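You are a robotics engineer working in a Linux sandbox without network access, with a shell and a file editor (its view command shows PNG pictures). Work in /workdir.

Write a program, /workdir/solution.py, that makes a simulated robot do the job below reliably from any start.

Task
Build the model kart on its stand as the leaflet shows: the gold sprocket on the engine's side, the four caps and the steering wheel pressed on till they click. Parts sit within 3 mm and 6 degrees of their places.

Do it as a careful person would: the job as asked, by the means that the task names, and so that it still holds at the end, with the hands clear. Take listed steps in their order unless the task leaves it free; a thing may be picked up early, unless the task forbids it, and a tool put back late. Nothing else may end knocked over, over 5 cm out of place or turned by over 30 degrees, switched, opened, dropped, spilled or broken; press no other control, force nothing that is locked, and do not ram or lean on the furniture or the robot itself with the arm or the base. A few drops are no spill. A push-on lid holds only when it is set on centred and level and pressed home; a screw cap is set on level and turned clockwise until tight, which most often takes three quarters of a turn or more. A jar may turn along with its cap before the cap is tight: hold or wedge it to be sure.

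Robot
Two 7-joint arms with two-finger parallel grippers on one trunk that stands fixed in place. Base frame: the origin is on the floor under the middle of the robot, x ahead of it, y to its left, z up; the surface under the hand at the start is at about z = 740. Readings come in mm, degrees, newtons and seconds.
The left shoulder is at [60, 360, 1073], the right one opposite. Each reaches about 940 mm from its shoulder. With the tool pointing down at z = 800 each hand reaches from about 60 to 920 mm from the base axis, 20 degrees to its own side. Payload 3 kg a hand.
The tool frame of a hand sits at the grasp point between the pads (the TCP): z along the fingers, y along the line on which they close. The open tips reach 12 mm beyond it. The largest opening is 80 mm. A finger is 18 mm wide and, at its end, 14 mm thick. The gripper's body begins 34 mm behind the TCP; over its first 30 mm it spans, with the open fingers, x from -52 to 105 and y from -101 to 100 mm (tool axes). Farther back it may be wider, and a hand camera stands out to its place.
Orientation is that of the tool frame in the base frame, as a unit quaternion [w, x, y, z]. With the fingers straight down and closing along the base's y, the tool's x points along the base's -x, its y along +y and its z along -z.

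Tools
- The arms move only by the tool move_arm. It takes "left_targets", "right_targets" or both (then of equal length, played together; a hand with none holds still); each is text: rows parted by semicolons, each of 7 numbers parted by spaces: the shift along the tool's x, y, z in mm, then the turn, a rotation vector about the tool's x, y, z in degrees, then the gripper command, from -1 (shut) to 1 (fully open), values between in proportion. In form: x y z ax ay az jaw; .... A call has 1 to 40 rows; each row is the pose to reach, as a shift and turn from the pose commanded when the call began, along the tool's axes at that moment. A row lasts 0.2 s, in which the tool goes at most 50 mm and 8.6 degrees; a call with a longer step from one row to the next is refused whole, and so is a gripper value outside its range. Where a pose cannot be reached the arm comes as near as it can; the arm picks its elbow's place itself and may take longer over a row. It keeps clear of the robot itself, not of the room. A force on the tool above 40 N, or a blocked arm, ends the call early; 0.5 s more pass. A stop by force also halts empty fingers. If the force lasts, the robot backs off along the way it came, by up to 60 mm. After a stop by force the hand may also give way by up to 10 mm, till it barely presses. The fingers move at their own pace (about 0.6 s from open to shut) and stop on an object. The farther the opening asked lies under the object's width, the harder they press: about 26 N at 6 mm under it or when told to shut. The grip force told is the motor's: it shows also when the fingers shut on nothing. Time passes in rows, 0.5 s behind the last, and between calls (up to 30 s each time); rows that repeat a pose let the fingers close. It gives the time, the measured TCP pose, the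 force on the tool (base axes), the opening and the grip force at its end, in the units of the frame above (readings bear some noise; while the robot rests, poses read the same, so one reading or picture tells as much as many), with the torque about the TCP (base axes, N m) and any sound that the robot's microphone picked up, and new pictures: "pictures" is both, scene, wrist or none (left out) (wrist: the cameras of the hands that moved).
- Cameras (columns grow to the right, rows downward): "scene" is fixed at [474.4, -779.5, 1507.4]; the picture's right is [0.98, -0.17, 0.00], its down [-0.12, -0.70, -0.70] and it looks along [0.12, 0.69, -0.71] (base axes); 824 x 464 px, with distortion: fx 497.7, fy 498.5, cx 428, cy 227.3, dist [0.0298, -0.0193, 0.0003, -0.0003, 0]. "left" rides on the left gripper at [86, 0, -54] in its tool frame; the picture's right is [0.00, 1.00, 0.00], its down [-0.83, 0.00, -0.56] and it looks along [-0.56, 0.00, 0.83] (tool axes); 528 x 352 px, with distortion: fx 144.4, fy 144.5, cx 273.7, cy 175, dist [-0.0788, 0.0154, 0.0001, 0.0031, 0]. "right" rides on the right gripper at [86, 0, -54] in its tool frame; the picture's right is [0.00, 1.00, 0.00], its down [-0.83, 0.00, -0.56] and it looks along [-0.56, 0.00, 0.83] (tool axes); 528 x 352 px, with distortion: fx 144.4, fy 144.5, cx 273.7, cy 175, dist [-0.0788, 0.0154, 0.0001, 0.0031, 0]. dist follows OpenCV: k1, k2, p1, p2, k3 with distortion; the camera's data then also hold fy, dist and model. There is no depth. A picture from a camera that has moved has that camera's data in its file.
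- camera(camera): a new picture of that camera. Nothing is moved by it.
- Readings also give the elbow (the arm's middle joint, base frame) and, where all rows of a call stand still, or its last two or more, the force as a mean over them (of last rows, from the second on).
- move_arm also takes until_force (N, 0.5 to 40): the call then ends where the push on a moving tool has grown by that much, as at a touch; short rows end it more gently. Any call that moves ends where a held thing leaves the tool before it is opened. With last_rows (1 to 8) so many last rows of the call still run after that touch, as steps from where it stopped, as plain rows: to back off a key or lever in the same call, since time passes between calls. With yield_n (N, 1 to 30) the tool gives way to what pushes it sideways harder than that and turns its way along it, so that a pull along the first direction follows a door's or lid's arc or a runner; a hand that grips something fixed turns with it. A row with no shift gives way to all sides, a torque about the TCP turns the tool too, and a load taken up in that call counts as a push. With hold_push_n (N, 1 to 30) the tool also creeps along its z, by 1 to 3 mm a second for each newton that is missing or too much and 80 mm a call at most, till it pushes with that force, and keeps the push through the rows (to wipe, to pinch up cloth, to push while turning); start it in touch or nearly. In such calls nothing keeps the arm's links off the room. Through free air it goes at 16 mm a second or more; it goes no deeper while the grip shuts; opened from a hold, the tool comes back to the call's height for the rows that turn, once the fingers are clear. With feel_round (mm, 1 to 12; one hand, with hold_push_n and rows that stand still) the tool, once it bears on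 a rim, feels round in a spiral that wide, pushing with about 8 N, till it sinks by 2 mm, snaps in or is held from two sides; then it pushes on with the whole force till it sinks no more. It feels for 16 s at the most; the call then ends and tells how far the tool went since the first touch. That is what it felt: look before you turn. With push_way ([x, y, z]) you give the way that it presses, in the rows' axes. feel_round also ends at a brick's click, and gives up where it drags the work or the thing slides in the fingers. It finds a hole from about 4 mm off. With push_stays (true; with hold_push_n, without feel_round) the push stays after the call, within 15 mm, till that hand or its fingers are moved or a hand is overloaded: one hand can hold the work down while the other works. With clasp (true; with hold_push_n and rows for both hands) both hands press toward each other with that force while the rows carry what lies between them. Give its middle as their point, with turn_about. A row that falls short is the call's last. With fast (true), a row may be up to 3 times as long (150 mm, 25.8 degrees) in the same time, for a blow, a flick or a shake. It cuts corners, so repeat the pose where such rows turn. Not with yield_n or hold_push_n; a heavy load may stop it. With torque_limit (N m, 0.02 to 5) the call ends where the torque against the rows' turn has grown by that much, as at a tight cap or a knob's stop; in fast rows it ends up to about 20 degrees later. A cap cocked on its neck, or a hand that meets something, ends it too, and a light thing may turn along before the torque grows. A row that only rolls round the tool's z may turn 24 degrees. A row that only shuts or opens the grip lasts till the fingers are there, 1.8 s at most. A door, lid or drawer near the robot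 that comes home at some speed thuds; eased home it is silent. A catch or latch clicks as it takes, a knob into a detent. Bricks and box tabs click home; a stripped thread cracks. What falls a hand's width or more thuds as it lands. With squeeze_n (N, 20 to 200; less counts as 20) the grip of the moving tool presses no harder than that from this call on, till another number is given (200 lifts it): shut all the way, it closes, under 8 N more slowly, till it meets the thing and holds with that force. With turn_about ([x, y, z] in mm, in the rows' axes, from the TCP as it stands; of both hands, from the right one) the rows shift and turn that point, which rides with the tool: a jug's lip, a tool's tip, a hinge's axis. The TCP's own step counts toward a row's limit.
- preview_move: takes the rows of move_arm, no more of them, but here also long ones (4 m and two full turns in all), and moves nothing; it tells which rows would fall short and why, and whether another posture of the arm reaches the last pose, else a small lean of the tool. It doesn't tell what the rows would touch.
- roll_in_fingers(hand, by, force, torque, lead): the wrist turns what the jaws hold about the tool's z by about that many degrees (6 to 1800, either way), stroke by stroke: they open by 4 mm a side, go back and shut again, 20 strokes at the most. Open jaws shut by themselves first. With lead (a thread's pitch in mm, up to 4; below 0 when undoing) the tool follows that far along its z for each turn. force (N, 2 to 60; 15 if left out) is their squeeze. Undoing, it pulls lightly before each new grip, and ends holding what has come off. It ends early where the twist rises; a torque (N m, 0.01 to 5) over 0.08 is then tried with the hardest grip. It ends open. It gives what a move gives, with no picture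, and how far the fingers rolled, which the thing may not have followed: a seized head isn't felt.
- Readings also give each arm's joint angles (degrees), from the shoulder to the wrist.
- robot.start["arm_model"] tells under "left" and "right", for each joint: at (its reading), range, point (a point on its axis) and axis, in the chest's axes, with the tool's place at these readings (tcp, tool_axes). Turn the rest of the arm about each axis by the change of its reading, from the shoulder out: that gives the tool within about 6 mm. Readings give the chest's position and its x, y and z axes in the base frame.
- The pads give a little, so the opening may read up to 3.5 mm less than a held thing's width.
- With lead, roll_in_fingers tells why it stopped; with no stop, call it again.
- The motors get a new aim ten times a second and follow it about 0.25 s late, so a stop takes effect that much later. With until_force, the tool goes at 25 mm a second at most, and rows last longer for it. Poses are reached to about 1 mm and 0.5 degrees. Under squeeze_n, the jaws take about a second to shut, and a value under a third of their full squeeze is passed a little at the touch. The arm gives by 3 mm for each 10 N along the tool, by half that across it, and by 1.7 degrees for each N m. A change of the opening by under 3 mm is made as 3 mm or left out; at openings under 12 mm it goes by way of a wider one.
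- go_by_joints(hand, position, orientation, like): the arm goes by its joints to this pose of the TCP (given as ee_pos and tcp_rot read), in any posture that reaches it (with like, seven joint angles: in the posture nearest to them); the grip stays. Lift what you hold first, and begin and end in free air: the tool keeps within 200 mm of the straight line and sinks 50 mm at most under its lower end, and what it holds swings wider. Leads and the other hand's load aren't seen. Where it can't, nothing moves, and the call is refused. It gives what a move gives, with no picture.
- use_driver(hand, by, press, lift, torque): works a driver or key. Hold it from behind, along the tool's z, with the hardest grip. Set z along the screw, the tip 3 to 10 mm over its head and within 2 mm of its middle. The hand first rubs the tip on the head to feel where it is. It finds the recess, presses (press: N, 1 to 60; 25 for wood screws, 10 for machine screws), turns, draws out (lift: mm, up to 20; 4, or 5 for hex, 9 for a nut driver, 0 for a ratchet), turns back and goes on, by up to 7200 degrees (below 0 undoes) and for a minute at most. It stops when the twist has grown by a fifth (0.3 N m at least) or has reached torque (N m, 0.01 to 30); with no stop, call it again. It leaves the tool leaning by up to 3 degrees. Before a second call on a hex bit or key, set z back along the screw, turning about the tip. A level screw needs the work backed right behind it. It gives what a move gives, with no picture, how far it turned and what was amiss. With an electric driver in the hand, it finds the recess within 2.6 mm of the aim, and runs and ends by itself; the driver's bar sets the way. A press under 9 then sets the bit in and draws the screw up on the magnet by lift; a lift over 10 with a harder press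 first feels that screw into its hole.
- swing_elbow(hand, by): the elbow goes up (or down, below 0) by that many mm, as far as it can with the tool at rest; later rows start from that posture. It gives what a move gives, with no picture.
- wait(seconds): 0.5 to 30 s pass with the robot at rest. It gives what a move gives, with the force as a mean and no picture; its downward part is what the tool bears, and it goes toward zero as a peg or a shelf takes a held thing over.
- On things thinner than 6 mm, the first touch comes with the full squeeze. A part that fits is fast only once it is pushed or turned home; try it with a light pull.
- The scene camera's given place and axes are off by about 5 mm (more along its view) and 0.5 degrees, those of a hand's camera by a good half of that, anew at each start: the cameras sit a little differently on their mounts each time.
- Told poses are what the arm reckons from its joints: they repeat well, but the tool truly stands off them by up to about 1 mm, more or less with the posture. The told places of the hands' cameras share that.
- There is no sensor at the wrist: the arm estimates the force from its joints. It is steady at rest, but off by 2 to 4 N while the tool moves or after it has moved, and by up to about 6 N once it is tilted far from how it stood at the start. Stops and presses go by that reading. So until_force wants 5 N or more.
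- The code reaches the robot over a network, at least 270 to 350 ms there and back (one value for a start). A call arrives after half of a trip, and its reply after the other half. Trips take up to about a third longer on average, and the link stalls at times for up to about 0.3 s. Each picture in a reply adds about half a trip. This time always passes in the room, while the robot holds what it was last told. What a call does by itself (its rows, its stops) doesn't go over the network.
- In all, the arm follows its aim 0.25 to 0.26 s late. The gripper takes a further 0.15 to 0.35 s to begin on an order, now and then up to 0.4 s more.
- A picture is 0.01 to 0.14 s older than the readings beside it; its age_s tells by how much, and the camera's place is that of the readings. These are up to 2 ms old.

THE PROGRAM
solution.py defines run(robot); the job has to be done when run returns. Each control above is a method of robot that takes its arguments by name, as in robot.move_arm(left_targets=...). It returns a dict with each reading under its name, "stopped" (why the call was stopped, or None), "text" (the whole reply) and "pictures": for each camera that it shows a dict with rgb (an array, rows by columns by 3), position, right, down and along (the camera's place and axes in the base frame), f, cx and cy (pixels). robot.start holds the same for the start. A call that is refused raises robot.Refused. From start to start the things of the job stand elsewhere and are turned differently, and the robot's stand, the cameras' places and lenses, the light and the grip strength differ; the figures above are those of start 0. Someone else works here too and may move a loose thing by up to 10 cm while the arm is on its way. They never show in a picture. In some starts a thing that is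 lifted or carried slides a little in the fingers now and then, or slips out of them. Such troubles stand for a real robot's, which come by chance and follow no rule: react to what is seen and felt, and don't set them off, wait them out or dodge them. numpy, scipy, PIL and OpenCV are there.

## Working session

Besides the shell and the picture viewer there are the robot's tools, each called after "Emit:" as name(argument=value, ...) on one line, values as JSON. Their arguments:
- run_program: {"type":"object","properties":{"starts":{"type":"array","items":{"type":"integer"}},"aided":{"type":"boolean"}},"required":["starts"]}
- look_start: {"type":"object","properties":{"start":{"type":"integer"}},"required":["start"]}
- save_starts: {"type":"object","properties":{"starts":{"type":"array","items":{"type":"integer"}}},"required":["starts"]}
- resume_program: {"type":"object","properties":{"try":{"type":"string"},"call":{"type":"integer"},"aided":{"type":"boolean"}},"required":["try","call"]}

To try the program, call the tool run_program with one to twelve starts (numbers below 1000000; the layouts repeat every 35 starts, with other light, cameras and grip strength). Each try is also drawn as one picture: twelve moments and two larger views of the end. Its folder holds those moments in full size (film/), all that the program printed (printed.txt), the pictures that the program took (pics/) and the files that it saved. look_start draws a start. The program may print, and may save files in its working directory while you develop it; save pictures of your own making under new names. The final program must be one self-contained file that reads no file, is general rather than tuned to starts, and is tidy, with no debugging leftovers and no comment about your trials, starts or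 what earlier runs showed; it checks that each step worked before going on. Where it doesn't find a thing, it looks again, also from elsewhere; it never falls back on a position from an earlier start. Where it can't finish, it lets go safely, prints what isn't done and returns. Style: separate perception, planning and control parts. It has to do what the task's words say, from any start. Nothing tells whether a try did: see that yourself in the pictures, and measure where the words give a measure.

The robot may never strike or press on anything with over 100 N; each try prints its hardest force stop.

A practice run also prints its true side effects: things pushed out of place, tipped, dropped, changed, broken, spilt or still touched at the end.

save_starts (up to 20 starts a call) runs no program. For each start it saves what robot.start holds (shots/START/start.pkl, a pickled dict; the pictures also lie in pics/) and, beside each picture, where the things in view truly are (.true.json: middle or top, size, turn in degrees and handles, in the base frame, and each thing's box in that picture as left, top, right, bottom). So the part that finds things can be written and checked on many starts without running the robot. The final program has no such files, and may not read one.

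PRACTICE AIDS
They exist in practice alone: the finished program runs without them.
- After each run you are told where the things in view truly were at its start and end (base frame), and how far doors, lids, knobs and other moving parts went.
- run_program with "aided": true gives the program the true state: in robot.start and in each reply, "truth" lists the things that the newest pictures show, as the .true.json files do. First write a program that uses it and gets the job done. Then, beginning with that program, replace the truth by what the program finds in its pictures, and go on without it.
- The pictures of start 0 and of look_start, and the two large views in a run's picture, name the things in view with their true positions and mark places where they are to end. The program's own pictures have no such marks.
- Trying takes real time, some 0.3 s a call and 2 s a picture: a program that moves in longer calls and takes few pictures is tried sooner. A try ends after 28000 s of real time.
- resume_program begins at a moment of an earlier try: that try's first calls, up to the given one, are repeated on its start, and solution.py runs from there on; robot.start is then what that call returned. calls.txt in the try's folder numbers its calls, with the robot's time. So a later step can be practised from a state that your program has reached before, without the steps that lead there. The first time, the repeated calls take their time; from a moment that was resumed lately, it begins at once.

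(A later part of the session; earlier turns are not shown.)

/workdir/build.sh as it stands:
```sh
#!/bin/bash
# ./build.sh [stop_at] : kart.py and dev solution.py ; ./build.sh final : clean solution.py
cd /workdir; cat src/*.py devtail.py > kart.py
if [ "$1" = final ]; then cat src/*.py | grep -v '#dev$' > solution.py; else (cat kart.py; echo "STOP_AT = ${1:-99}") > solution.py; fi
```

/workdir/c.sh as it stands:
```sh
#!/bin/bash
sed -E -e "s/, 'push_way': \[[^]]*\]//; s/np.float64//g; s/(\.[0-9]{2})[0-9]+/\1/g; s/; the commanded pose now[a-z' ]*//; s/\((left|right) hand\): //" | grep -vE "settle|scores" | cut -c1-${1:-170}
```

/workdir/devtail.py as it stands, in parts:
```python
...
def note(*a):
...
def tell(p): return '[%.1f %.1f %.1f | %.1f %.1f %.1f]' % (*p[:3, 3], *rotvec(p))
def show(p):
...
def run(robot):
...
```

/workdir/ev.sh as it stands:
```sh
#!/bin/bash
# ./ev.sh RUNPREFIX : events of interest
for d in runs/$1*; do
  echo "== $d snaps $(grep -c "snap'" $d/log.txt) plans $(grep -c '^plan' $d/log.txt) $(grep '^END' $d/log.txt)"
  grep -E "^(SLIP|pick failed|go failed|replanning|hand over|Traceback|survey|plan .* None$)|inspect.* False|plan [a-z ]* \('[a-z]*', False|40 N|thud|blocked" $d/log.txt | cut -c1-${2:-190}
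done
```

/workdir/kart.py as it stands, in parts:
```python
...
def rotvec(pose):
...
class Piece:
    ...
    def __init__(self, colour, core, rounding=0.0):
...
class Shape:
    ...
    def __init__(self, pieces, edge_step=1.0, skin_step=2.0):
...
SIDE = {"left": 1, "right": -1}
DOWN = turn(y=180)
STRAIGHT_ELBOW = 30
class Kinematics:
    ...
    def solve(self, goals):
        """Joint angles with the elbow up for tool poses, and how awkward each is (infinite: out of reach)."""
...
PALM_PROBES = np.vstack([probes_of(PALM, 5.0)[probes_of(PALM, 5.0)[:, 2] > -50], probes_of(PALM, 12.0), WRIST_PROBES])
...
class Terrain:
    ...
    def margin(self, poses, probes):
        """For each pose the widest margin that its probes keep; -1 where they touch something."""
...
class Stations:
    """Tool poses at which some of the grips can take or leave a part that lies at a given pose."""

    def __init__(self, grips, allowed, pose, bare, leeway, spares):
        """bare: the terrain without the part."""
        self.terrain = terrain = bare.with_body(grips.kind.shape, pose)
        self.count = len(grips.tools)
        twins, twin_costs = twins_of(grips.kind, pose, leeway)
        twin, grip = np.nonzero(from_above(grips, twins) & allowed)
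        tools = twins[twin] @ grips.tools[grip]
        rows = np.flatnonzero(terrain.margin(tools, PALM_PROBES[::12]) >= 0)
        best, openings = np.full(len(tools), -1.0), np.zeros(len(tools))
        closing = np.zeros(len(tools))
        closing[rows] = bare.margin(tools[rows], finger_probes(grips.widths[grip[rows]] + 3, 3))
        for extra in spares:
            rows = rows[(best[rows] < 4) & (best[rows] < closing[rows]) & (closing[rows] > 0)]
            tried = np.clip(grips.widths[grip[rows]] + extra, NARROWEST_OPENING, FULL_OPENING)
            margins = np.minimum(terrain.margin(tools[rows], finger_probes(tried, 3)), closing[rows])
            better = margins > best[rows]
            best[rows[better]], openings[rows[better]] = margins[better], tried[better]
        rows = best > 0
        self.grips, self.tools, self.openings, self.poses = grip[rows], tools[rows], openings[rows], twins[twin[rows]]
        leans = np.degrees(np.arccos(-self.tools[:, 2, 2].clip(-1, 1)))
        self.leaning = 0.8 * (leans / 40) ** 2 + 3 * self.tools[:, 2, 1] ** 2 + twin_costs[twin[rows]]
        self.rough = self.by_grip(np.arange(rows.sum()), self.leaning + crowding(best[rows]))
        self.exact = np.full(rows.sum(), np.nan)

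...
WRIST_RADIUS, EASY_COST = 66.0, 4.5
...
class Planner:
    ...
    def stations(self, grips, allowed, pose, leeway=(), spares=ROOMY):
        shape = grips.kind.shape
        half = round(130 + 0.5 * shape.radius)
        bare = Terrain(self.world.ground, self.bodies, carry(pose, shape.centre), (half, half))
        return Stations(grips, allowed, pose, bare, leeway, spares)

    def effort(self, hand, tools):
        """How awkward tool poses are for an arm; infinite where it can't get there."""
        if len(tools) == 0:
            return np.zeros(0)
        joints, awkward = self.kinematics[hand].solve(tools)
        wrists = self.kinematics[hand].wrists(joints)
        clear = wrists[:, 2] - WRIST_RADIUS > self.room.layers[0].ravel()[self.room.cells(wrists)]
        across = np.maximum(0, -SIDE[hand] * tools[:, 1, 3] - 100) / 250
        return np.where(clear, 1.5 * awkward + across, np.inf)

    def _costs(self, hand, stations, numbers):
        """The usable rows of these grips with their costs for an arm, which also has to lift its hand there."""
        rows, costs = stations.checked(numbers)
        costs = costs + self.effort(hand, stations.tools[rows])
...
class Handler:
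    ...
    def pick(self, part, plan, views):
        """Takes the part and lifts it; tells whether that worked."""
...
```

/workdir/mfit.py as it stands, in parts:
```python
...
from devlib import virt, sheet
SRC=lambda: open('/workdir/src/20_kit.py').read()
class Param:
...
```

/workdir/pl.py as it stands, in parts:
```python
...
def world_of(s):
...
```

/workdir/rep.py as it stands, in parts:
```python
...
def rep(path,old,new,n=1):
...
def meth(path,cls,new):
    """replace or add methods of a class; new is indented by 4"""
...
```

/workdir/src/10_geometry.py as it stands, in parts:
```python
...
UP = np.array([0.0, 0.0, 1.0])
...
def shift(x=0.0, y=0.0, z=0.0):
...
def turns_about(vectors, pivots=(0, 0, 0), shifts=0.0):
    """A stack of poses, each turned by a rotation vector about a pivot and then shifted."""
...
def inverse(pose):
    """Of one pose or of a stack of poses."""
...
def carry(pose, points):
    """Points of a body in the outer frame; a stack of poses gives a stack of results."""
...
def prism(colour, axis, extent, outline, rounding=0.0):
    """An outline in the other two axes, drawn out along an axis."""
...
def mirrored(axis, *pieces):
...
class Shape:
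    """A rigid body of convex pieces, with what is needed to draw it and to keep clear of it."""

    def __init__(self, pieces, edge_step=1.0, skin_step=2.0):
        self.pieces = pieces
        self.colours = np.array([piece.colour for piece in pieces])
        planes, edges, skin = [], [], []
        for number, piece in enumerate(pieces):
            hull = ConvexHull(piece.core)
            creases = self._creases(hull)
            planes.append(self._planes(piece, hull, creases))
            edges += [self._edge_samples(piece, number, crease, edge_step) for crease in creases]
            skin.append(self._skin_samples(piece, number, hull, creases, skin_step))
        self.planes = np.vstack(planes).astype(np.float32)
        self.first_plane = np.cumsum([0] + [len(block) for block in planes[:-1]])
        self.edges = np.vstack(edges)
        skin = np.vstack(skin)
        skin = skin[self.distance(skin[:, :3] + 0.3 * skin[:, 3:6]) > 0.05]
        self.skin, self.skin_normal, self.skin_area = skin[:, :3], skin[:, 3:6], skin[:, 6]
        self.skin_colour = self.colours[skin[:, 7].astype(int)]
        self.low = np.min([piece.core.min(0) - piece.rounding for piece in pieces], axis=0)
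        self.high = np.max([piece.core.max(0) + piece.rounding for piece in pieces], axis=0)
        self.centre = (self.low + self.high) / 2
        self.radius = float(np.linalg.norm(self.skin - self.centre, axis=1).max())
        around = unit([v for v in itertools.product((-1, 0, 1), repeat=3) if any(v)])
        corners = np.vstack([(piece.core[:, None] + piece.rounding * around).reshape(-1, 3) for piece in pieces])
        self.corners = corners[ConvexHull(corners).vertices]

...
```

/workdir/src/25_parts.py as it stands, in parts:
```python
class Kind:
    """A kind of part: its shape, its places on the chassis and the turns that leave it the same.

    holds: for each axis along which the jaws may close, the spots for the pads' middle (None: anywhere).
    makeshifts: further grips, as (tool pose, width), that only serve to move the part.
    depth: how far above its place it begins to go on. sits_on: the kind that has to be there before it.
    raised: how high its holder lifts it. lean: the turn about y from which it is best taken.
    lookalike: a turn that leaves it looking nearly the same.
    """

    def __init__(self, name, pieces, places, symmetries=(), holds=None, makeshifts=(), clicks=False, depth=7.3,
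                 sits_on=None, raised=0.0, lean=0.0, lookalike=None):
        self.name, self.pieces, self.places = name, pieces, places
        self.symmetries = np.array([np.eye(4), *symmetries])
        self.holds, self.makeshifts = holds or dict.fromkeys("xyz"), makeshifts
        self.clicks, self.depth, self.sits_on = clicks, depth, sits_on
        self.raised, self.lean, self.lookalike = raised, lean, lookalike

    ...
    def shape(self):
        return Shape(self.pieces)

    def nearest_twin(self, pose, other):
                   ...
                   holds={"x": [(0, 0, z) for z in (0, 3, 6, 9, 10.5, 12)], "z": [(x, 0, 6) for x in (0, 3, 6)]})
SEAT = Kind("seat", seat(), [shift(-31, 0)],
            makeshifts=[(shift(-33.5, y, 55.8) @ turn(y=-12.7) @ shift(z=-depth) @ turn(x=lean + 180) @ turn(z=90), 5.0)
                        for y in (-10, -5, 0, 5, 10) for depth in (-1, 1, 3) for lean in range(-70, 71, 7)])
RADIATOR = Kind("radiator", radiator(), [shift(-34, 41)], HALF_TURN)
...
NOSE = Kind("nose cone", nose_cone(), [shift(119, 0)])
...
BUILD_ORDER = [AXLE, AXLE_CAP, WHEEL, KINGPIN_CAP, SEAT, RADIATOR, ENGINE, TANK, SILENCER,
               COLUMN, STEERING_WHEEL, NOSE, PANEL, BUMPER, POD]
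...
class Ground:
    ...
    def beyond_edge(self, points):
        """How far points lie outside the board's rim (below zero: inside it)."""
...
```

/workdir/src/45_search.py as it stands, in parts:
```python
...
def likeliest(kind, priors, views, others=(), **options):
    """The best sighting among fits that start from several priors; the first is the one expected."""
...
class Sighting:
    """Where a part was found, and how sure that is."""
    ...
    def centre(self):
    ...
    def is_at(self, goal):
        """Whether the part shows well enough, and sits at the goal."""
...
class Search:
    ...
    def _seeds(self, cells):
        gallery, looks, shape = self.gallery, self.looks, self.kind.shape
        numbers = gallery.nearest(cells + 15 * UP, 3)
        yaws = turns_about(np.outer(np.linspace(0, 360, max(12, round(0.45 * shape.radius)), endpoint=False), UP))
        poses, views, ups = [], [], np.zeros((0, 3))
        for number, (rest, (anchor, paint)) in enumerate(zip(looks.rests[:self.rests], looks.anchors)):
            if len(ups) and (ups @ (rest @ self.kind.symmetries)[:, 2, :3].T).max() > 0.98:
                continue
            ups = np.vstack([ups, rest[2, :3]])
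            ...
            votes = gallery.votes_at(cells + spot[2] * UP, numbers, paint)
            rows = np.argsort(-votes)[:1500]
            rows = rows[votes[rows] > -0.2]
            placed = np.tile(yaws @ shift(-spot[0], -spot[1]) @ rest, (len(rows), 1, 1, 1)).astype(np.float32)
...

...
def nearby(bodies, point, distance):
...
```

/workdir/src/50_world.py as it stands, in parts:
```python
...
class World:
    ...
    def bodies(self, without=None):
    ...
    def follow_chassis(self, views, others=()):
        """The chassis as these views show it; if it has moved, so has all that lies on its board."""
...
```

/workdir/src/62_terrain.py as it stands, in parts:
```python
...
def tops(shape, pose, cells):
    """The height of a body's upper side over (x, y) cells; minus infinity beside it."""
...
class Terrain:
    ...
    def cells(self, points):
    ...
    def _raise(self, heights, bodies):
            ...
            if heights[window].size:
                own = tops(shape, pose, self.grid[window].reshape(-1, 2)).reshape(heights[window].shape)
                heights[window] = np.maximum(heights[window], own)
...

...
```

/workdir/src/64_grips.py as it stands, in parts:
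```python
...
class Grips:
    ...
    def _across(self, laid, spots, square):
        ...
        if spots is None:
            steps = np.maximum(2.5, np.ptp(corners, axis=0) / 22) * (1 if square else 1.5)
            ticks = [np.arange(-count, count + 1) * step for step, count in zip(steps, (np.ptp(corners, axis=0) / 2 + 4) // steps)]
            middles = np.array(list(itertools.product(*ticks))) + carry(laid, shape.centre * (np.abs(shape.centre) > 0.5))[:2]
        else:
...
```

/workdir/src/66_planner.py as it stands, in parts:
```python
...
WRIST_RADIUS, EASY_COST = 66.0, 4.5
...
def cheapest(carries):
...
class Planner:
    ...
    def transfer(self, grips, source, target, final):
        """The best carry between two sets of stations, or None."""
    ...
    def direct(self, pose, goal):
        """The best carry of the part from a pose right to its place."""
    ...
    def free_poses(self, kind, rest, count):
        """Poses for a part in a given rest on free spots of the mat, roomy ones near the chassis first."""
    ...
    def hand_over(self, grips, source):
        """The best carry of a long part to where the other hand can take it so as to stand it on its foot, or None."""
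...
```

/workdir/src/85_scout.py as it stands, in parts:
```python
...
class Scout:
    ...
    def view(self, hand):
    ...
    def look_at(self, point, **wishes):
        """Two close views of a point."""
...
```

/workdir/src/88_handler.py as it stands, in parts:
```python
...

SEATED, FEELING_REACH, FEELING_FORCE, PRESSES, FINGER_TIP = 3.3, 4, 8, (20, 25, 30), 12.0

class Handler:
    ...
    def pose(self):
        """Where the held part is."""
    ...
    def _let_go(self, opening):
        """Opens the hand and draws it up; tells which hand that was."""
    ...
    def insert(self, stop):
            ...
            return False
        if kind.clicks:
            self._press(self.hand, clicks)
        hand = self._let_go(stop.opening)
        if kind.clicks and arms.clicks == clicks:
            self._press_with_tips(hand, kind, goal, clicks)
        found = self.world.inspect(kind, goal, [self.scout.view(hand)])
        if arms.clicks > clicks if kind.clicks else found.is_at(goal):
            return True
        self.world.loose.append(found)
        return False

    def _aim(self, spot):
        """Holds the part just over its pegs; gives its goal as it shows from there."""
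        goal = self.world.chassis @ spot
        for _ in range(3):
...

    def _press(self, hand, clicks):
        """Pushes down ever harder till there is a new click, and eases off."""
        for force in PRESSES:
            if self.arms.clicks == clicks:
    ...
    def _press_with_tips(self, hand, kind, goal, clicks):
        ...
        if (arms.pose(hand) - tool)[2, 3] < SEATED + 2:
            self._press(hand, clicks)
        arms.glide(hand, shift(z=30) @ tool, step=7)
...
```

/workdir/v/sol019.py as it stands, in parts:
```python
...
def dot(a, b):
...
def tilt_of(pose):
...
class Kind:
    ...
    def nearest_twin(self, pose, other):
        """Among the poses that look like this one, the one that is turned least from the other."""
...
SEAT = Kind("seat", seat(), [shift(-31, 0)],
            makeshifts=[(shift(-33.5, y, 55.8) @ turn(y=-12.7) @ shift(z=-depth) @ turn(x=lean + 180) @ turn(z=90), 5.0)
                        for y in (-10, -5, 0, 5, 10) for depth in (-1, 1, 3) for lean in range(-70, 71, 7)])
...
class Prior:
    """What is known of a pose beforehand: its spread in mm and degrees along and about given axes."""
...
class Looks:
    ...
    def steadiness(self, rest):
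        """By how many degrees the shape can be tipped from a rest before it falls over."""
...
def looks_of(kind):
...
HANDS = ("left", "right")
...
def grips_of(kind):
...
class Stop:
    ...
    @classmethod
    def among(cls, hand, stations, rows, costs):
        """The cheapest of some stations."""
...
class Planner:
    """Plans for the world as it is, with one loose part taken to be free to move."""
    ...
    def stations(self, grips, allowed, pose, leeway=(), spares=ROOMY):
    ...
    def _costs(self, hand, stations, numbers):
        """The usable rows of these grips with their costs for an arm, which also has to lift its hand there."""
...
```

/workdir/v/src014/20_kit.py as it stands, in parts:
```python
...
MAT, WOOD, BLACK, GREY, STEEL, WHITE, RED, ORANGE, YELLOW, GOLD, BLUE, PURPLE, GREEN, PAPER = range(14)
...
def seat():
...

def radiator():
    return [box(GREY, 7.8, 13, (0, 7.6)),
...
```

```bash
cd /workdir && export OMP_NUM_THREADS=1 OPENBLAS_NUM_THREADS=1; python - <<'EOF'
from rep import *
rep('10_geometry.py','''        self.pieces = pieces
        self.colours =''','''        self.pieces, self.solid = pieces, self
        self.colours =''')
rep('10_geometry.py','''    """A rigid body of convex pieces, with what is needed to draw it and to keep clear of it."""
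''','''    """A rigid body of convex pieces, with what is needed to draw it and to keep clear of it.

    solid: the shape that the fingers have to keep out of.
    """
''')
rep('62_terrain.py','own = tops(shape, pose,','own = tops(shape.solid, pose,')
rep('20_kit.py','''def radiator():''','''def seat_sides():
    return mirrored("y", prism(BLACK, "y", (19, 22.2), [(-24, 9), (26, 9), (26, 12), (-31.5, 57), (-35, 56)]))


def radiator():''')
rep('25_parts.py','''    lookalike: a turn that leaves it looking nearly the same.
''','''    lookalike: a turn that leaves it looking nearly the same. filling: further pieces for the fingers to keep out of.
''')
rep('25_parts.py','lean=0.0, lookalike=None):','lean=0.0, lookalike=None, filling=()):')
rep('25_parts.py','self.raised, self.lean, self.lookalike = raised, lean, lookalike','self.raised, self.lean, self.lookalike, self.filling = raised, lean, lookalike, filling')
rep('25_parts.py','''        return Shape(self.pieces)
''','''        shape = Shape(self.pieces)
        shape.solid = Shape([*self.pieces, *self.filling]) if self.filling else shape
        return shape
''')
rep('25_parts.py','''SEAT = Kind("seat", seat(), [shift(-31, 0)],
''','''SEAT = Kind("seat", seat(), [shift(-31, 0)], filling=seat_sides(),
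''')
rep('45_search.py','''            rows = np.argsort(-votes)[:1500]
''','''            around = ndimage.uniform_filter(votes.clip(0).reshape(len(np.unique(cells[:, 1])), -1), 25)
            rows = np.argsort(around.ravel() - votes)[:1500]
''')
meth('50_world.py','World','''
    def inspect(self, kind, goal, views, without):
        """How a part sits that was left at its goal: on its pegs, or hanging on top of one or both."""
        others = nearby(self.bodies(without), goal[:3, 3], kind.shape.radius + 80)
        cocked = turns_about(np.vstack([np.eye(3)[:2], -np.eye(3)[:2]]) * 220 / (kind.shape.radius - 5), goal[:3, 3], 4 * UP)
        starts = [goal, shift(z=kind.depth) @ goal, *(cocked @ goal if kind.shape.radius > 20 else ())]
        found = likeliest(kind, [Prior(start, (0.7, 0.7, 2, 4, 4, 3)) for start in starts], views, others,
                          point=np.zeros(3))
        note("inspect", kind.name, len(views), tell(inverse(goal) @ found.pose), round(found.score, 2), found.is_at(goal), show(found))  #dev
        return found
''')
meth('85_scout.py','Scout','''
    def doubt(self, kind, goal, views, entry):
        """How a part lies if neither these views nor closer ones show it at its goal; else None.

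        entry: the sighting or place under which the world knows the part.
        """
        found = self.world.inspect(kind, goal, views, entry)
        if not found.is_at(goal) and (views := self.look_at(carry(goal, kind.shape.centre))):
            found = self.world.inspect(kind, goal, views, entry)
        return None if found.is_at(goal) else found

    def check_kart(self):
        """Looks the kart over; a part that is no longer at its place counts as loose again."""
        world, views = self.world, []
        for ahead in (70, -70):
            views += self.look_at(carry(world.chassis, [ahead, 0, 25]), unlike=views[-1].tool if views else None, away=90)
        chassis = world.follow_chassis(views) if views else None
        for kind, place in list(world.fitted) if views else ():
            fast = kind.clicks or any(other.sits_on is kind for other, _ in world.fitted)
            if not fast and (found := self.doubt(kind, chassis @ place, views, place)):
                world.fitted = [(other, taken) for other, taken in world.fitted if taken is not place]
                world.loose.append(found)
''')
rep('88_handler.py','''        if kind.clicks:
            self._press(self.hand, clicks)
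        hand = self._let_go(stop.opening)
        if kind.clicks and arms.clicks == clicks:
            self._press_with_tips(hand, kind, goal, clicks)
        found = self.world.inspect(kind, goal, [self.scout.view(hand)])
        if arms.clicks > clicks if kind.clicks else found.is_at(goal):
            return True
        self.world.loose.append(found)
        return False
''','''        if kind.clicks:
            self._press(self.hand, HELD_PRESSES, clicks)
        hand, left = self._let_go(stop.opening), Sighting(kind, goal, 0)
        self.world.loose.append(left)
        if kind.clicks:
            if arms.clicks == clicks:
                self._press_with_tips(hand, kind, goal, clicks)
            found = None if arms.clicks > clicks else left
        else:
            found = self.scout.doubt(kind, goal, [self.scout.view(hand)], left)
        self.world.loose.remove(left)
        self.world.loose += [] if found is None else [found]
        return found is None
''')
rep('88_handler.py','''    def _press(self, hand, clicks):''','''    def _press(self, hand, forces, clicks):''')
rep('88_handler.py','for force in PRESSES:','for force in forces:')
rep('88_handler.py','''            self._press(hand, clicks)''','''            self._press(hand, TIP_PRESSES, clicks)''')
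rep('88_handler.py','SEATED, FEELING_REACH, FEELING_FORCE, PRESSES, FINGER_TIP = 3.3, 4, 8, (20, 25, 30), 12.0','''SEATED, FEELING_REACH, FEELING_FORCE, FINGER_TIP = 3.8, 4, 8, 12.0
HELD_PRESSES, TIP_PRESSES = (20, 25), (20, 30)''')
EOF
./build.sh; python t1.py; cat > t2.py <<'EOF'
from pl import *
for s,k in ((44,NOSE),(40,NOSE),(45,RADIATOR)):
    W,K=world_of(s); p=[p for p in W.loose if p.kind is k][0]
    W.loose=[q for q in W.loose if BUILD_ORDER.index(q.kind)>=BUILD_ORDER.index(k)]
    P=Planner(W,K,p); g=grips_of(k); src=P.stations(g,True,p.pose)
    print(s,tell(p.pose),p.centre.round(),'up in part',p.pose[2,:3].round(2),'edge',W.ground.beyond_edge(carry(p.pose,k.shape.corners)).round()[[0,-1]], 'stations',len(src.grips),'square',g.square[src.grips].sum(),[ (q.kind.name,q.centre.round()) for q in W.loose if q is not p and np.linalg.norm(q.centre-p.centre)<130])
    for h in HANDS:
        rows,c=P._costs(h,src,np.unique(src.grips)); print(h,len(rows),np.sort(c)[:3].round(1))
        for r in rows[np.argsort(c)][:4]: t=inverse(p.pose)@src.tools[r]; print('   ',t[:3,3].round(),'close',t[:3,1].round(2),'appr',t[:3,2].round(2),g.widths[src.grips[r]].round(1))
EOF
python t2.py
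```

```text
40 [3. 3. 5. 6. 7.]
1.6396504712224118 at 644.4 365.4 763.2 yaw -90 tilt 0
1.636727032659763 at 644.4 365.4 763.2 yaw -90 tilt 0 749.555326966952
[('engine', 1.0, array([603., 317., 774.])), ('axle cap', 1.48, array([612., 411., 746.]))]
40 [ 3.  4.  5. 11. 12.]
1.6074690432871541 at 594.8 350.3 763.6 yaw 178 tilt 0
1.6072497218233952 at 594.8 350.3 763.6 yaw 178 tilt 0 751.262617047219
[('engine', 1.03, array([663., 324., 775.])), ('silencer', 0.91, array([666., 415., 756.]))]
44 [540.5 -553.1 744.9 | 29.9 26.8 -93.0] [ 539. -564.  751.] up in part [-0.58 -0.    0.81] edge [ 2. 39.] stations 59 square 0 [('number panel', array([ 494., -452.,  776.]))]
left 0 []
right 0 []
40 [715.8 -516.0 745.3 | 36.2 22.3 -112.5] [ 711. -526.  751.] up in part [-0.58 -0.    0.81] edge [ 4. 45.] stations 81 square 0 []
left 0 []
right 14 [4.7 4.7 4.7]
    [  2. -17.  26.] close [-0.95  0.   -0.31] appr [ 0.29 -0.38 -0.88] 34.0
    [  2. -35.  26.] close [-0.95  0.   -0.31] appr [ 0.29 -0.38 -0.88] 34.0
    [ 2. -8. 26.] close [-0.95  0.   -0.31] appr [ 0.29 -0.38 -0.88] 34.0
    [ 2.  1. 26.] close [-0.95  0.   -0.31] appr [ 0.29 -0.38 -0.88] 34.0
45 [738.4 424.0 748.9 | 9.8 93.6 -9.2] [764. 418. 747.] up in part [-1.   -0.   -0.07] edge [26. 80.] stations 3252 square 3252 []
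left 1974 [0.3 0.3 0.3]
    [-11.   0.  54.] close [0. 1. 0.] appr [0.99 0.   0.13] 26.0
    [-11.   0.  54.] close [0. 1. 0.] appr [0.99 0.   0.13] 26.0
    [-13.   0.  51.] close [0. 1. 0.] appr [0.99 0.   0.13] 26.0
    [-13.   0.  51.] close [0. 1. 0.] appr [0.99 0.   0.13] 26.0
right 0 []
```

```bash
cd /workdir && export OMP_NUM_THREADS=1 OPENBLAS_NUM_THREADS=1; python - <<'EOF'
from rep import *
rep('64_grips.py','''            steps = np.maximum(2.5, np.ptp(corners, axis=0) / 22) * (1 if square else 1.5)
''','''            steps = np.maximum(2.5, np.ptp(corners, axis=0) / 22) if square else np.ptp(corners, axis=0) / [11, 11]
            steps[np.argmin(steps)] = steps.min() if square else 1.5
''')
rep('64_grips.py','np.ptp(corners, axis=0) / [11, 11]','np.ptp(corners, axis=0) / 11')
meth('66_planner.py','Planner','''
    def set_down(self, grips, source, rest, then=None, leeway=()):
        """The best carry to a free spot, or None. then: plans the carry that has to follow from there."""
        found = []
        for number, pose in enumerate(self.free_poses(grips.kind, rest, 12)):
            target = self.stations(grips, np.isfinite(source.rough), pose, leeway)
            if len(found) == 3 or (number > 2 and len(target.grips) == 0):
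                break
            first = self.transfer(grips, source, target, False)
            second = then(pose) if first is not None and then is not None else None
            if first is not None and (then is None or second is not None):
                first.cost += 0 if second is None else second.cost
                found.append(first)
        return cheapest(found)

    def next_carry(self, goal):
        """The next carry that brings the part nearer to its place, or None."""
        kind, pose = self.part.kind, self.part.pose
        best = self.direct(pose, goal)
        if best is not None and best.cost < EASY_COST:
            return best
        grips = grips_of(kind)
        source = self.stations(grips, True, pose)
        detour = self.set_upright(grips, source, goal)
        if kind.long_way is not None and not self.part.upright and (detour is None or detour.cost > 2 * EASY_COST):
            detour = cheapest([detour, self.hand_over(grips, source)])
        if best is not None and (detour is None or best.cost < detour.cost + 1):
            return best
        return detour or self.turn_over(grips, source)

    def set_upright(self, grips, source, goal):
        """As set_down, onto the part's foot; if need be it is left leaning, to rock onto it."""
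        looks, then = looks_of(grips.kind), functools.partial(self.direct, goal=goal)
        best = self.set_down(grips, source, looks.rests[0], then)
        if best is None or best.cost > EASY_COST + 2:
            angle = min(25, 0.5 * looks.steadiness(looks.rests[0]))
            best = cheapest([best, self.set_down(grips, source, looks.rests[0], then, angle * np.eye(3)[:2])])
        return best

    def turn_over(self, grips, source):
        """As set_down, for a part that can't be stood on its foot from where it is.

        It goes to a spot from where it can, lying as it does; or else onto another of its sides.
        """
        kind, looks = grips.kind, looks_of(grips.kind)
        alike = np.array([(rest @ kind.symmetries)[:, 2, :3].dot(self.part.pose[2, :3]).max() for rest in looks.rests])
        best = self.set_down(grips, source, looks.rests[np.argmax(alike)],
                             lambda pose: self.set_down(grips, self.stations(grips, True, pose), looks.rests[0]))
        for rest in sorted(looks.rests[alike < 0.9], key=lambda rest: tilt_of(kind.nearest_twin(rest, np.eye(4)))):
            if best is None and looks.steadiness(rest) > 10:
                best = self.set_down(grips, source, rest)
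        return best
''')
EOF
./build.sh; python t2.py | cut -c1-200; (python pl.py 39 40 44 & python pl.py 45 36 41 43 46; wait)
```

```text
44 [540.5 -553.1 744.9 | 29.9 26.8 -93.0] [ 539. -564.  751.] up in part [-0.58 -0.    0.81] edge [ 2. 39.] stations 171 square 0 [('number panel', array([ 494., -452.,  776.]))]
left 0 []
right 25 [0.6 0.6 0.6]
    [ 2. 36. 23.] close [-0.9  -0.   -0.44] appr [ 0.44 -0.   -0.9 ] 34.3
    [ 2. 24. 23.] close [-0.9  -0.   -0.44] appr [ 0.44 -0.   -0.9 ] 34.3
    [ 2. 12. 23.] close [-0.9  -0.   -0.44] appr [ 0.44 -0.   -0.9 ] 34.3
    [ 2.  0. 23.] close [-0.9  -0.   -0.44] appr [ 0.44 -0.   -0.9 ] 34.3
40 [715.8 -516.0 745.3 | 36.2 22.3 -112.5] [ 711. -526.  751.] up in part [-0.58 -0.    0.81] edge [ 4. 45.] stations 212 square 0 []
left 0 []
right 56 [0.6 0.6 0.6]
    [ 2. 36. 23.] close [-0.9   0.   -0.44] appr [ 0.44  0.   -0.9 ] 34.3
    [ 2. 24. 23.] close [-0.9   0.   -0.44] appr [ 0.44  0.   -0.9 ] 34.3
    [ 2. 12. 23.] close [-0.9   0.   -0.44] appr [ 0.44  0.   -0.9 ] 34.3
    [ 2. -0. 23.] close [-0.9   0.   -0.44] appr [ 0.44  0.   -0.9 ] 34.3
45 [738.4 424.0 748.9 | 9.8 93.6 -9.2] [764. 418. 747.] up in part [-1.   -0.   -0.07] edge [26. 80.] stations 3252 square 3252 []
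left 1974 [0.3 0.3 0.3]
    [-11.   0.  54.] close [0. 1. 0.] appr [0.99 0.   0.13] 26.0
    [-11.   0.  54.] close [0. 1. 0.] appr [0.99 0.   0.13] 26.0
    [-13.   0.  51.] close [0. 1. 0.] appr [0.99 0.   0.13] 26.0
    [-13.   0.  51.] close [0. 1. 0.] appr [0.99 0.   0.13] 26.0
right 0 []
45 45s radiator(t94 764,418): l4.9>t94 r4.7>t0 r0.8;
36 22s silencer(t115 529,529): l6.3>t83 l4.1;
41 43s axle cap(t103 476,313): l8.9>t90 r7.2; radiator(t94 760,453): l4.7>t0 l0.8; silencer(t83 447,388): l4.4;
43 23s radiator(t94 655,332): l5.0>t0 r0.8;
46 26s rear axle(t0 824,206): l4.6>t0 l1.5; axle cap(t0 581,517): l2.8>t0 l1.5; axle cap(t0 476,517): l2.7>t0 l1.4; steering wheel(t0 473,-209): r4.1;
39 196s seat(t19 931,209): l5.7>t50 l3.2; radiator(t89 789,388): l3.8>t0 r0.8; side pod(t0 606,-159): r6.3; side pod(t90 549,-7): l6.5HO>t0 r2.7;
40 25s axle cap(t22 468,120): l2.4>t0 r1.3; nose cone(t36 711,-526): r7.8>t0 r2.8;
44 25s axle cap(t0 457,317): r3.4>t0 r1.4; nose cone(t36 539,-564): r8.2>t0 r3.0;
```

```bash
cd /workdir && export OMP_NUM_THREADS=1 OPENBLAS_NUM_THREADS=1; cat src/60_reach.py; cat > t2.py <<'EOF'
from pl import *
import cProfile,pstats
k=SEAT; W,K=world_of(39); p=[p for p in W.loose if p.kind is k][0]
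W.loose=[q for q in W.loose if BUILD_ORDER.index(q.kind)>=BUILD_ORDER.index(k)]
P=Planner(W,K,p); g=grips_of(k); src=P.stations(g,True,p.pose); L=looks_of(k)
print([(r[2,:3].round(2).tolist(),round(L.steadiness(r))) for r in L.rests])
print(tell(p.pose),p.centre.round(),'up in part',p.pose[2,:3].round(2),'stations',len(src.grips),tell(W.leaflet),[ (q.kind.name,q.centre.round()) for q in W.loose if q is not p and np.linalg.norm(q.centre-p.centre)<130])
h='left'; rows,c=P._costs(h,src,np.unique(src.grips)[::3]); print(h,len(rows),np.sort(c)[:3].round(1))
for r in rows[np.argsort(c)][:40:6]: t=inverse(p.pose)@src.tools[r]; print('   ',t[:3,3].round(),'close',t[:3,1].round(2),'appr',t[:3,2].round(2),g.widths[src.grips[r]].round(1), src.tools[r][:3,2].round(2))
cProfile.run('c=P.next_carry(W.chassis@k.places[0])','v/prof'); pstats.Stats('v/prof').sort_stats('cumtime').print_stats(14)
EOF
python t2.py | cut -c1-200 | grep -v "^$"
```

```text
# ======================================================================================
# Planning: what an arm can reach
# ======================================================================================

HANDS = ("left", "right")
SIDE = {"left": 1, "right": -1}
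DOWN = turn(y=180)
STRAIGHT_ELBOW = 30


class Kinematics:
    """The joints of one arm."""

    def __init__(self, start, hand):
        model = start["arm_model"][hand]
        chest = frame(start["chest position"], np.transpose(start["chest axes"]))
        self.at = np.array(model["at"])
        self.low, self.high = np.transpose(model["range"])
        self.points = carry(chest, model["point"])
        self.axes = unit(model["axis"]) @ chest[:3, :3].T
        self.tool = chest @ frame(model["tcp"], Rotation.from_matrix(np.transpose(model["tool_axes"])).as_matrix())
        self.shoulder = self.points[0]

    def forward(self, joints):
        """Tool poses for rows of joint angles, and their change with each joint (per degree)."""
        poses = np.tile(np.eye(4), (len(joints), 1, 1))
        axes, points = [], []
        for k in range(7):
            axes.append(poses[:, :3, :3] @ self.axes[k])
            points.append(poses[:, :3, :3] @ self.points[k] + poses[:, :3, 3])
            poses = poses @ turns_about(np.outer(joints[:, k] - self.at[k], self.axes[k]), self.points[k])
        poses = poses @ self.tool
        axes, levers = np.stack(axes, axis=2), poses[:, :3, 3, None] - np.stack(points, axis=2)
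        return poses, np.concatenate([np.radians(np.cross(axes, levers, axis=1)), axes], axis=1)

    def solve(self, goals):
        """Joint angles with the elbow up for tool poses, and how awkward each is (infinite: out of reach)."""
        goals = np.asarray(goals)
        wrists = goals[:, :3, 3] - 200 * goals[:, :3, 2] - self.shoulder
        joints = np.tile([0.0, 20, 0, 110, 0, 50, -45], (len(goals), 1))
        joints[:, 0] = np.degrees(np.arctan2(wrists[:, 1], wrists[:, 0])) * self.axes[0, 2]
        poses, slopes = self.forward(joints)
        spin = np.transpose(poses[:, :3, :3], (0, 2, 1)) @ goals[:, :3, :3]
        twist = np.arctan2(spin[:, 1, 0] - spin[:, 0, 1], spin[:, 0, 0] + spin[:, 1, 1])
        joints[:, 6] += np.degrees(twist) * np.sign(dot(slopes[:, 3:, 6], poses[:, :3, 2]))
        scale, stiff = np.array([1, 1, 1, 5, 5, 5.0]), np.array([1, 1, 0.15, 1, 1, 1, 1])
        for _ in range(24):
            joints = np.clip(joints, self.low + 5, self.high - 5)
            poses, slopes = self.forward(joints)
            miss = np.c_[goals[:, :3, 3] - poses[:, :3, 3], rotvec(goals @ inverse(poses))]
            slopes = slopes * scale[:, None] * stiff
            across = np.transpose(slopes, (0, 2, 1))
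            step = (across @ np.linalg.solve(slopes @ across + 0.3 * np.eye(6), (miss * scale)[..., None]))[..., 0]
            joints = joints + step * stiff / np.maximum(1, np.abs(step).max(1, keepdims=True) / 20)
        slack = np.minimum(joints - self.low, self.high - joints)
        slack[:, 3] = np.minimum(slack[:, 3], 1.2 * (joints[:, 3] - STRAIGHT_ELBOW))
        awkward = (np.maximum(0, 1 - slack / 35) ** 2).sum(1) + (joints[:, 2] / 60) ** 2
        reached = (np.linalg.norm(miss * scale, axis=1) < 2) & (slack.min(1) > 3)
        return joints, np.where(reached, awkward, np.inf)

    def wrists(self, joints):
        """Where the middle of the wrist is for rows of joint angles."""
        poses = np.tile(np.eye(4), (len(joints), 1, 1))
        for k in range(4):
            poses = poses @ turns_about(np.outer(joints[:, k] - self.at[k], self.axes[k]), self.points[k])
        return carry(poses, self.points[5])


[([0.0, 0.0, 1.0], 29), ([0.97, 0.0, 0.23], 26), ([-0.6, 0.0, -0.8], 50), ([0.0, -1.0, 0.0], 26), ([0.0, 1.0, 0.0], 26), ([0.0, -0.76, 0.65], 12), ([0.0, 0.76, 0.65], 12)]
[920.2 205.1 745.0 | -16.8 14.2 -102.8] [931. 209. 772.] up in part [ 0.07 -0.32  0.94] stations 4287 [985.6 -181.6 740.3 | 0.0 0.0 0.0] [('engine', array([828., 259., 775.]))]
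left 1 [3.6]
    [-33. -10.  53.] close [0.98 0.   0.22] appr [ 0.12  0.83 -0.55] 5.0 [ 0.55 -0.31 -0.77]
Fri Dec 25 18:49:01 2026    v/prof
         56197508 function calls in 172.511 seconds
   Ordered by: cumulative time
   List reduced from 259 to 14 due to restriction <14>
   ncalls  tottime  percall  cumtime  percall filename:lineno(function)
        1    0.000    0.000  172.511  172.511 {built-in method builtins.exec}
        1    0.000    0.000  172.510  172.510 <string>:1(<module>)
        1    0.001    0.001  172.510  172.510 /workdir/kart.py:1858(next_carry)
        4    0.004    0.001  168.593   42.148 /workdir/kart.py:1844(set_down)
       40    0.039    0.001  159.735    3.993 /workdir/kart.py:1797(transfer)
     2244    0.128    0.000  159.579    0.071 /workdir/kart.py:1787(_costs)
     4488    0.110    0.000  144.483    0.032 /workdir/kart.py:1777(effort)
     3356    9.765    0.003  143.231    0.043 /workdir/kart.py:1449(solve)
        1    0.001    0.001  129.326  129.326 /workdir/kart.py:1873(set_upright)
    83900   23.062    0.000   64.982    0.001 /workdir/kart.py:1437(forward)
    80544   11.753    0.000   54.687    0.001 /workdir/kart.py:76(rotvec)
        1    0.000    0.000   39.267   39.267 /workdir/kart.py:1923(turn_over)
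   600728   17.543    0.000   30.450    0.000 /workdir/kart.py:51(turns_about)
```

```bash
cd /workdir && export OMP_NUM_THREADS=1 OPENBLAS_NUM_THREADS=1; python - <<'EOF'
from rep import *
rep('60_reach.py','''        self.shoulder = self.points[0]
''','''        self.shoulder = self.points[0]
        self.wrist = carry(inverse(self.tool), self.points[5])
        self.span = np.linalg.norm(self.wrists(np.where(np.arange(7) == 3, STRAIGHT_ELBOW, self.at)[None]) - self.shoulder)

    def may_reach(self, goals):
        """Which tool poses aren't plainly too far away."""
        sights = goals[:, :3, 3] + self.wrist[2] * goals[:, :3, 2] - self.shoulder
        along = dot(sights, goals[:, :3, 2])
        aside = np.linalg.norm(np.cross(sights, goals[:, :3, 2]), axis=1) - np.linalg.norm(self.wrist[:2])
        return np.hypot(along, aside) < self.span
''')
rep('60_reach.py','''            miss = np.c_[goals[:, :3, 3] - poses[:, :3, 3], rotvec(goals @ inverse(poses))]
''','''            askew = np.degrees(np.cross(poses[:, :3, :3], goals[:, :3, :3], axis=1).sum(2) / 2)
            miss = np.c_[goals[:, :3, 3] - poses[:, :3, 3], askew]
''')
rep('60_reach.py','''        reached = (np.linalg.norm(miss * scale, axis=1) < 2) & (slack.min(1) > 3)
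''','''        reached = (np.abs(poses - goals)[:, :3] @ [150, 150, 150, 1]).max(1) < 2
        reached &= slack.min(1) > 3
''')
rep('64_grips.py','''    def __init__(self, grips, allowed, pose, bare, leeway, spares):
        """bare: the terrain without the part."""''','''    def __init__(self, grips, allowed, pose, bare, leeway, spares, arms):
        """bare: the terrain without the part. spares: by how much the jaws may open wider than the part."""''')
rep('64_grips.py','''        rows = np.flatnonzero(terrain.margin(tools, PALM_PROBES[::12]) >= 0)
''','''        rows = np.flatnonzero(np.any([arm.may_reach(tools) for arm in arms], axis=0))
        rows = rows[terrain.margin(tools[rows], PALM_PROBES[::12]) >= 0]
''')
rep('66_planner.py','return Stations(grips, allowed, pose, bare, leeway, spares)','return Stations(grips, allowed, pose, bare, leeway, spares, self.kinematics.values())')
meth('66_planner.py','Planner','''
    def effort(self, hand, tools):
        """How awkward tool poses are for an arm; infinite where it can't get there."""
        arm, costs = self.kinematics[hand], np.full(len(tools), np.inf)
        rows = np.flatnonzero(arm.may_reach(tools))
        if len(rows):
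            joints, awkward = arm.solve(tools[rows])
            wrists = arm.wrists(joints)
            clear = wrists[:, 2] - WRIST_RADIUS > self.room.layers[0].ravel()[self.room.cells(wrists)]
            across = np.maximum(0, -SIDE[hand] * tools[rows, 1, 3] - 100) / 250
            costs[rows] = np.where(clear, 1.5 * awkward + across, np.inf)
        return costs
''')
EOF
./build.sh; cat >> t2.py <<'EOF'
A=K['left']; print(A.wrist,A.span,A.low,A.high,A.shoulder)
rg=np.random.default_rng(0); T=turns_about(rg.normal(size=(3000,3))*[25,25,90],shifts=rg.uniform([600,-200,760],[1000,600,900],(3000,3)))@DOWN
ok=np.isfinite(A.solve(T)[1]); m=A.may_reach(T); print(ok.sum(),m.sum(),(ok&~m).sum()); print(c.cost,tell(c.put.pose),tell(inverse(c.pick.pose)@c.pick.tool))
EOF
python t2.py | cut -c1-200 | grep -v "^$" | grep -v kart.py
```

```text
[([0.0, 0.0, 1.0], 29), ([0.97, 0.0, 0.23], 26), ([-0.6, 0.0, -0.8], 50), ([0.0, -1.0, 0.0], 26), ([0.0, 1.0, 0.0], 26), ([0.0, -0.76, 0.65], 12), ([0.0, 0.76, 0.65], 12)]
[920.2 205.1 745.0 | -16.8 14.2 -102.8] [931. 209. 772.] up in part [ 0.07 -0.32  0.94] stations 29 [985.6 -181.6 740.3 | 0.0 0.0 0.0] [('engine', array([828., 259., 775.]))]
left 6 [3.3 3.6 3.6]
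    [-34. -10.  57.] close [0.98 0.   0.22] appr [ 0.12  0.83 -0.55] 5.0 [ 0.55 -0.31 -0.77]
Fri Dec 25 18:50:06 2026    v/prof
         1129827 function calls in 4.410 seconds
   Ordered by: cumulative time
   List reduced from 244 to 14 due to restriction <14>
   ncalls  tottime  percall  cumtime  percall filename:lineno(function)
        1    0.000    0.000    4.410    4.410 {built-in method builtins.exec}
        1    0.000    0.000    4.410    4.410 <string>:1(<module>)
     2438    1.127    0.000    1.127    0.000 {method 'reduceat' of 'numpy.ufunc' objects}
[  85.57125719   20.78376758 -207.02359149] 719.0685190872083 [-164.  -99. -164.    6. -164.  -33. -209.] [164.  99. 164. 174. 164. 179. 119.] [  60.244  359.976 1073.2  ]
1354 1541 0
9.215269035089696 [621.2 98.4 754.0 | -0.0 -22.6 178.6] [-33.7 -10.0 56.8 | -90.6 -102.0 -61.9]
```

```bash
cd /workdir
./build.sh
```

```text
(no output)
```

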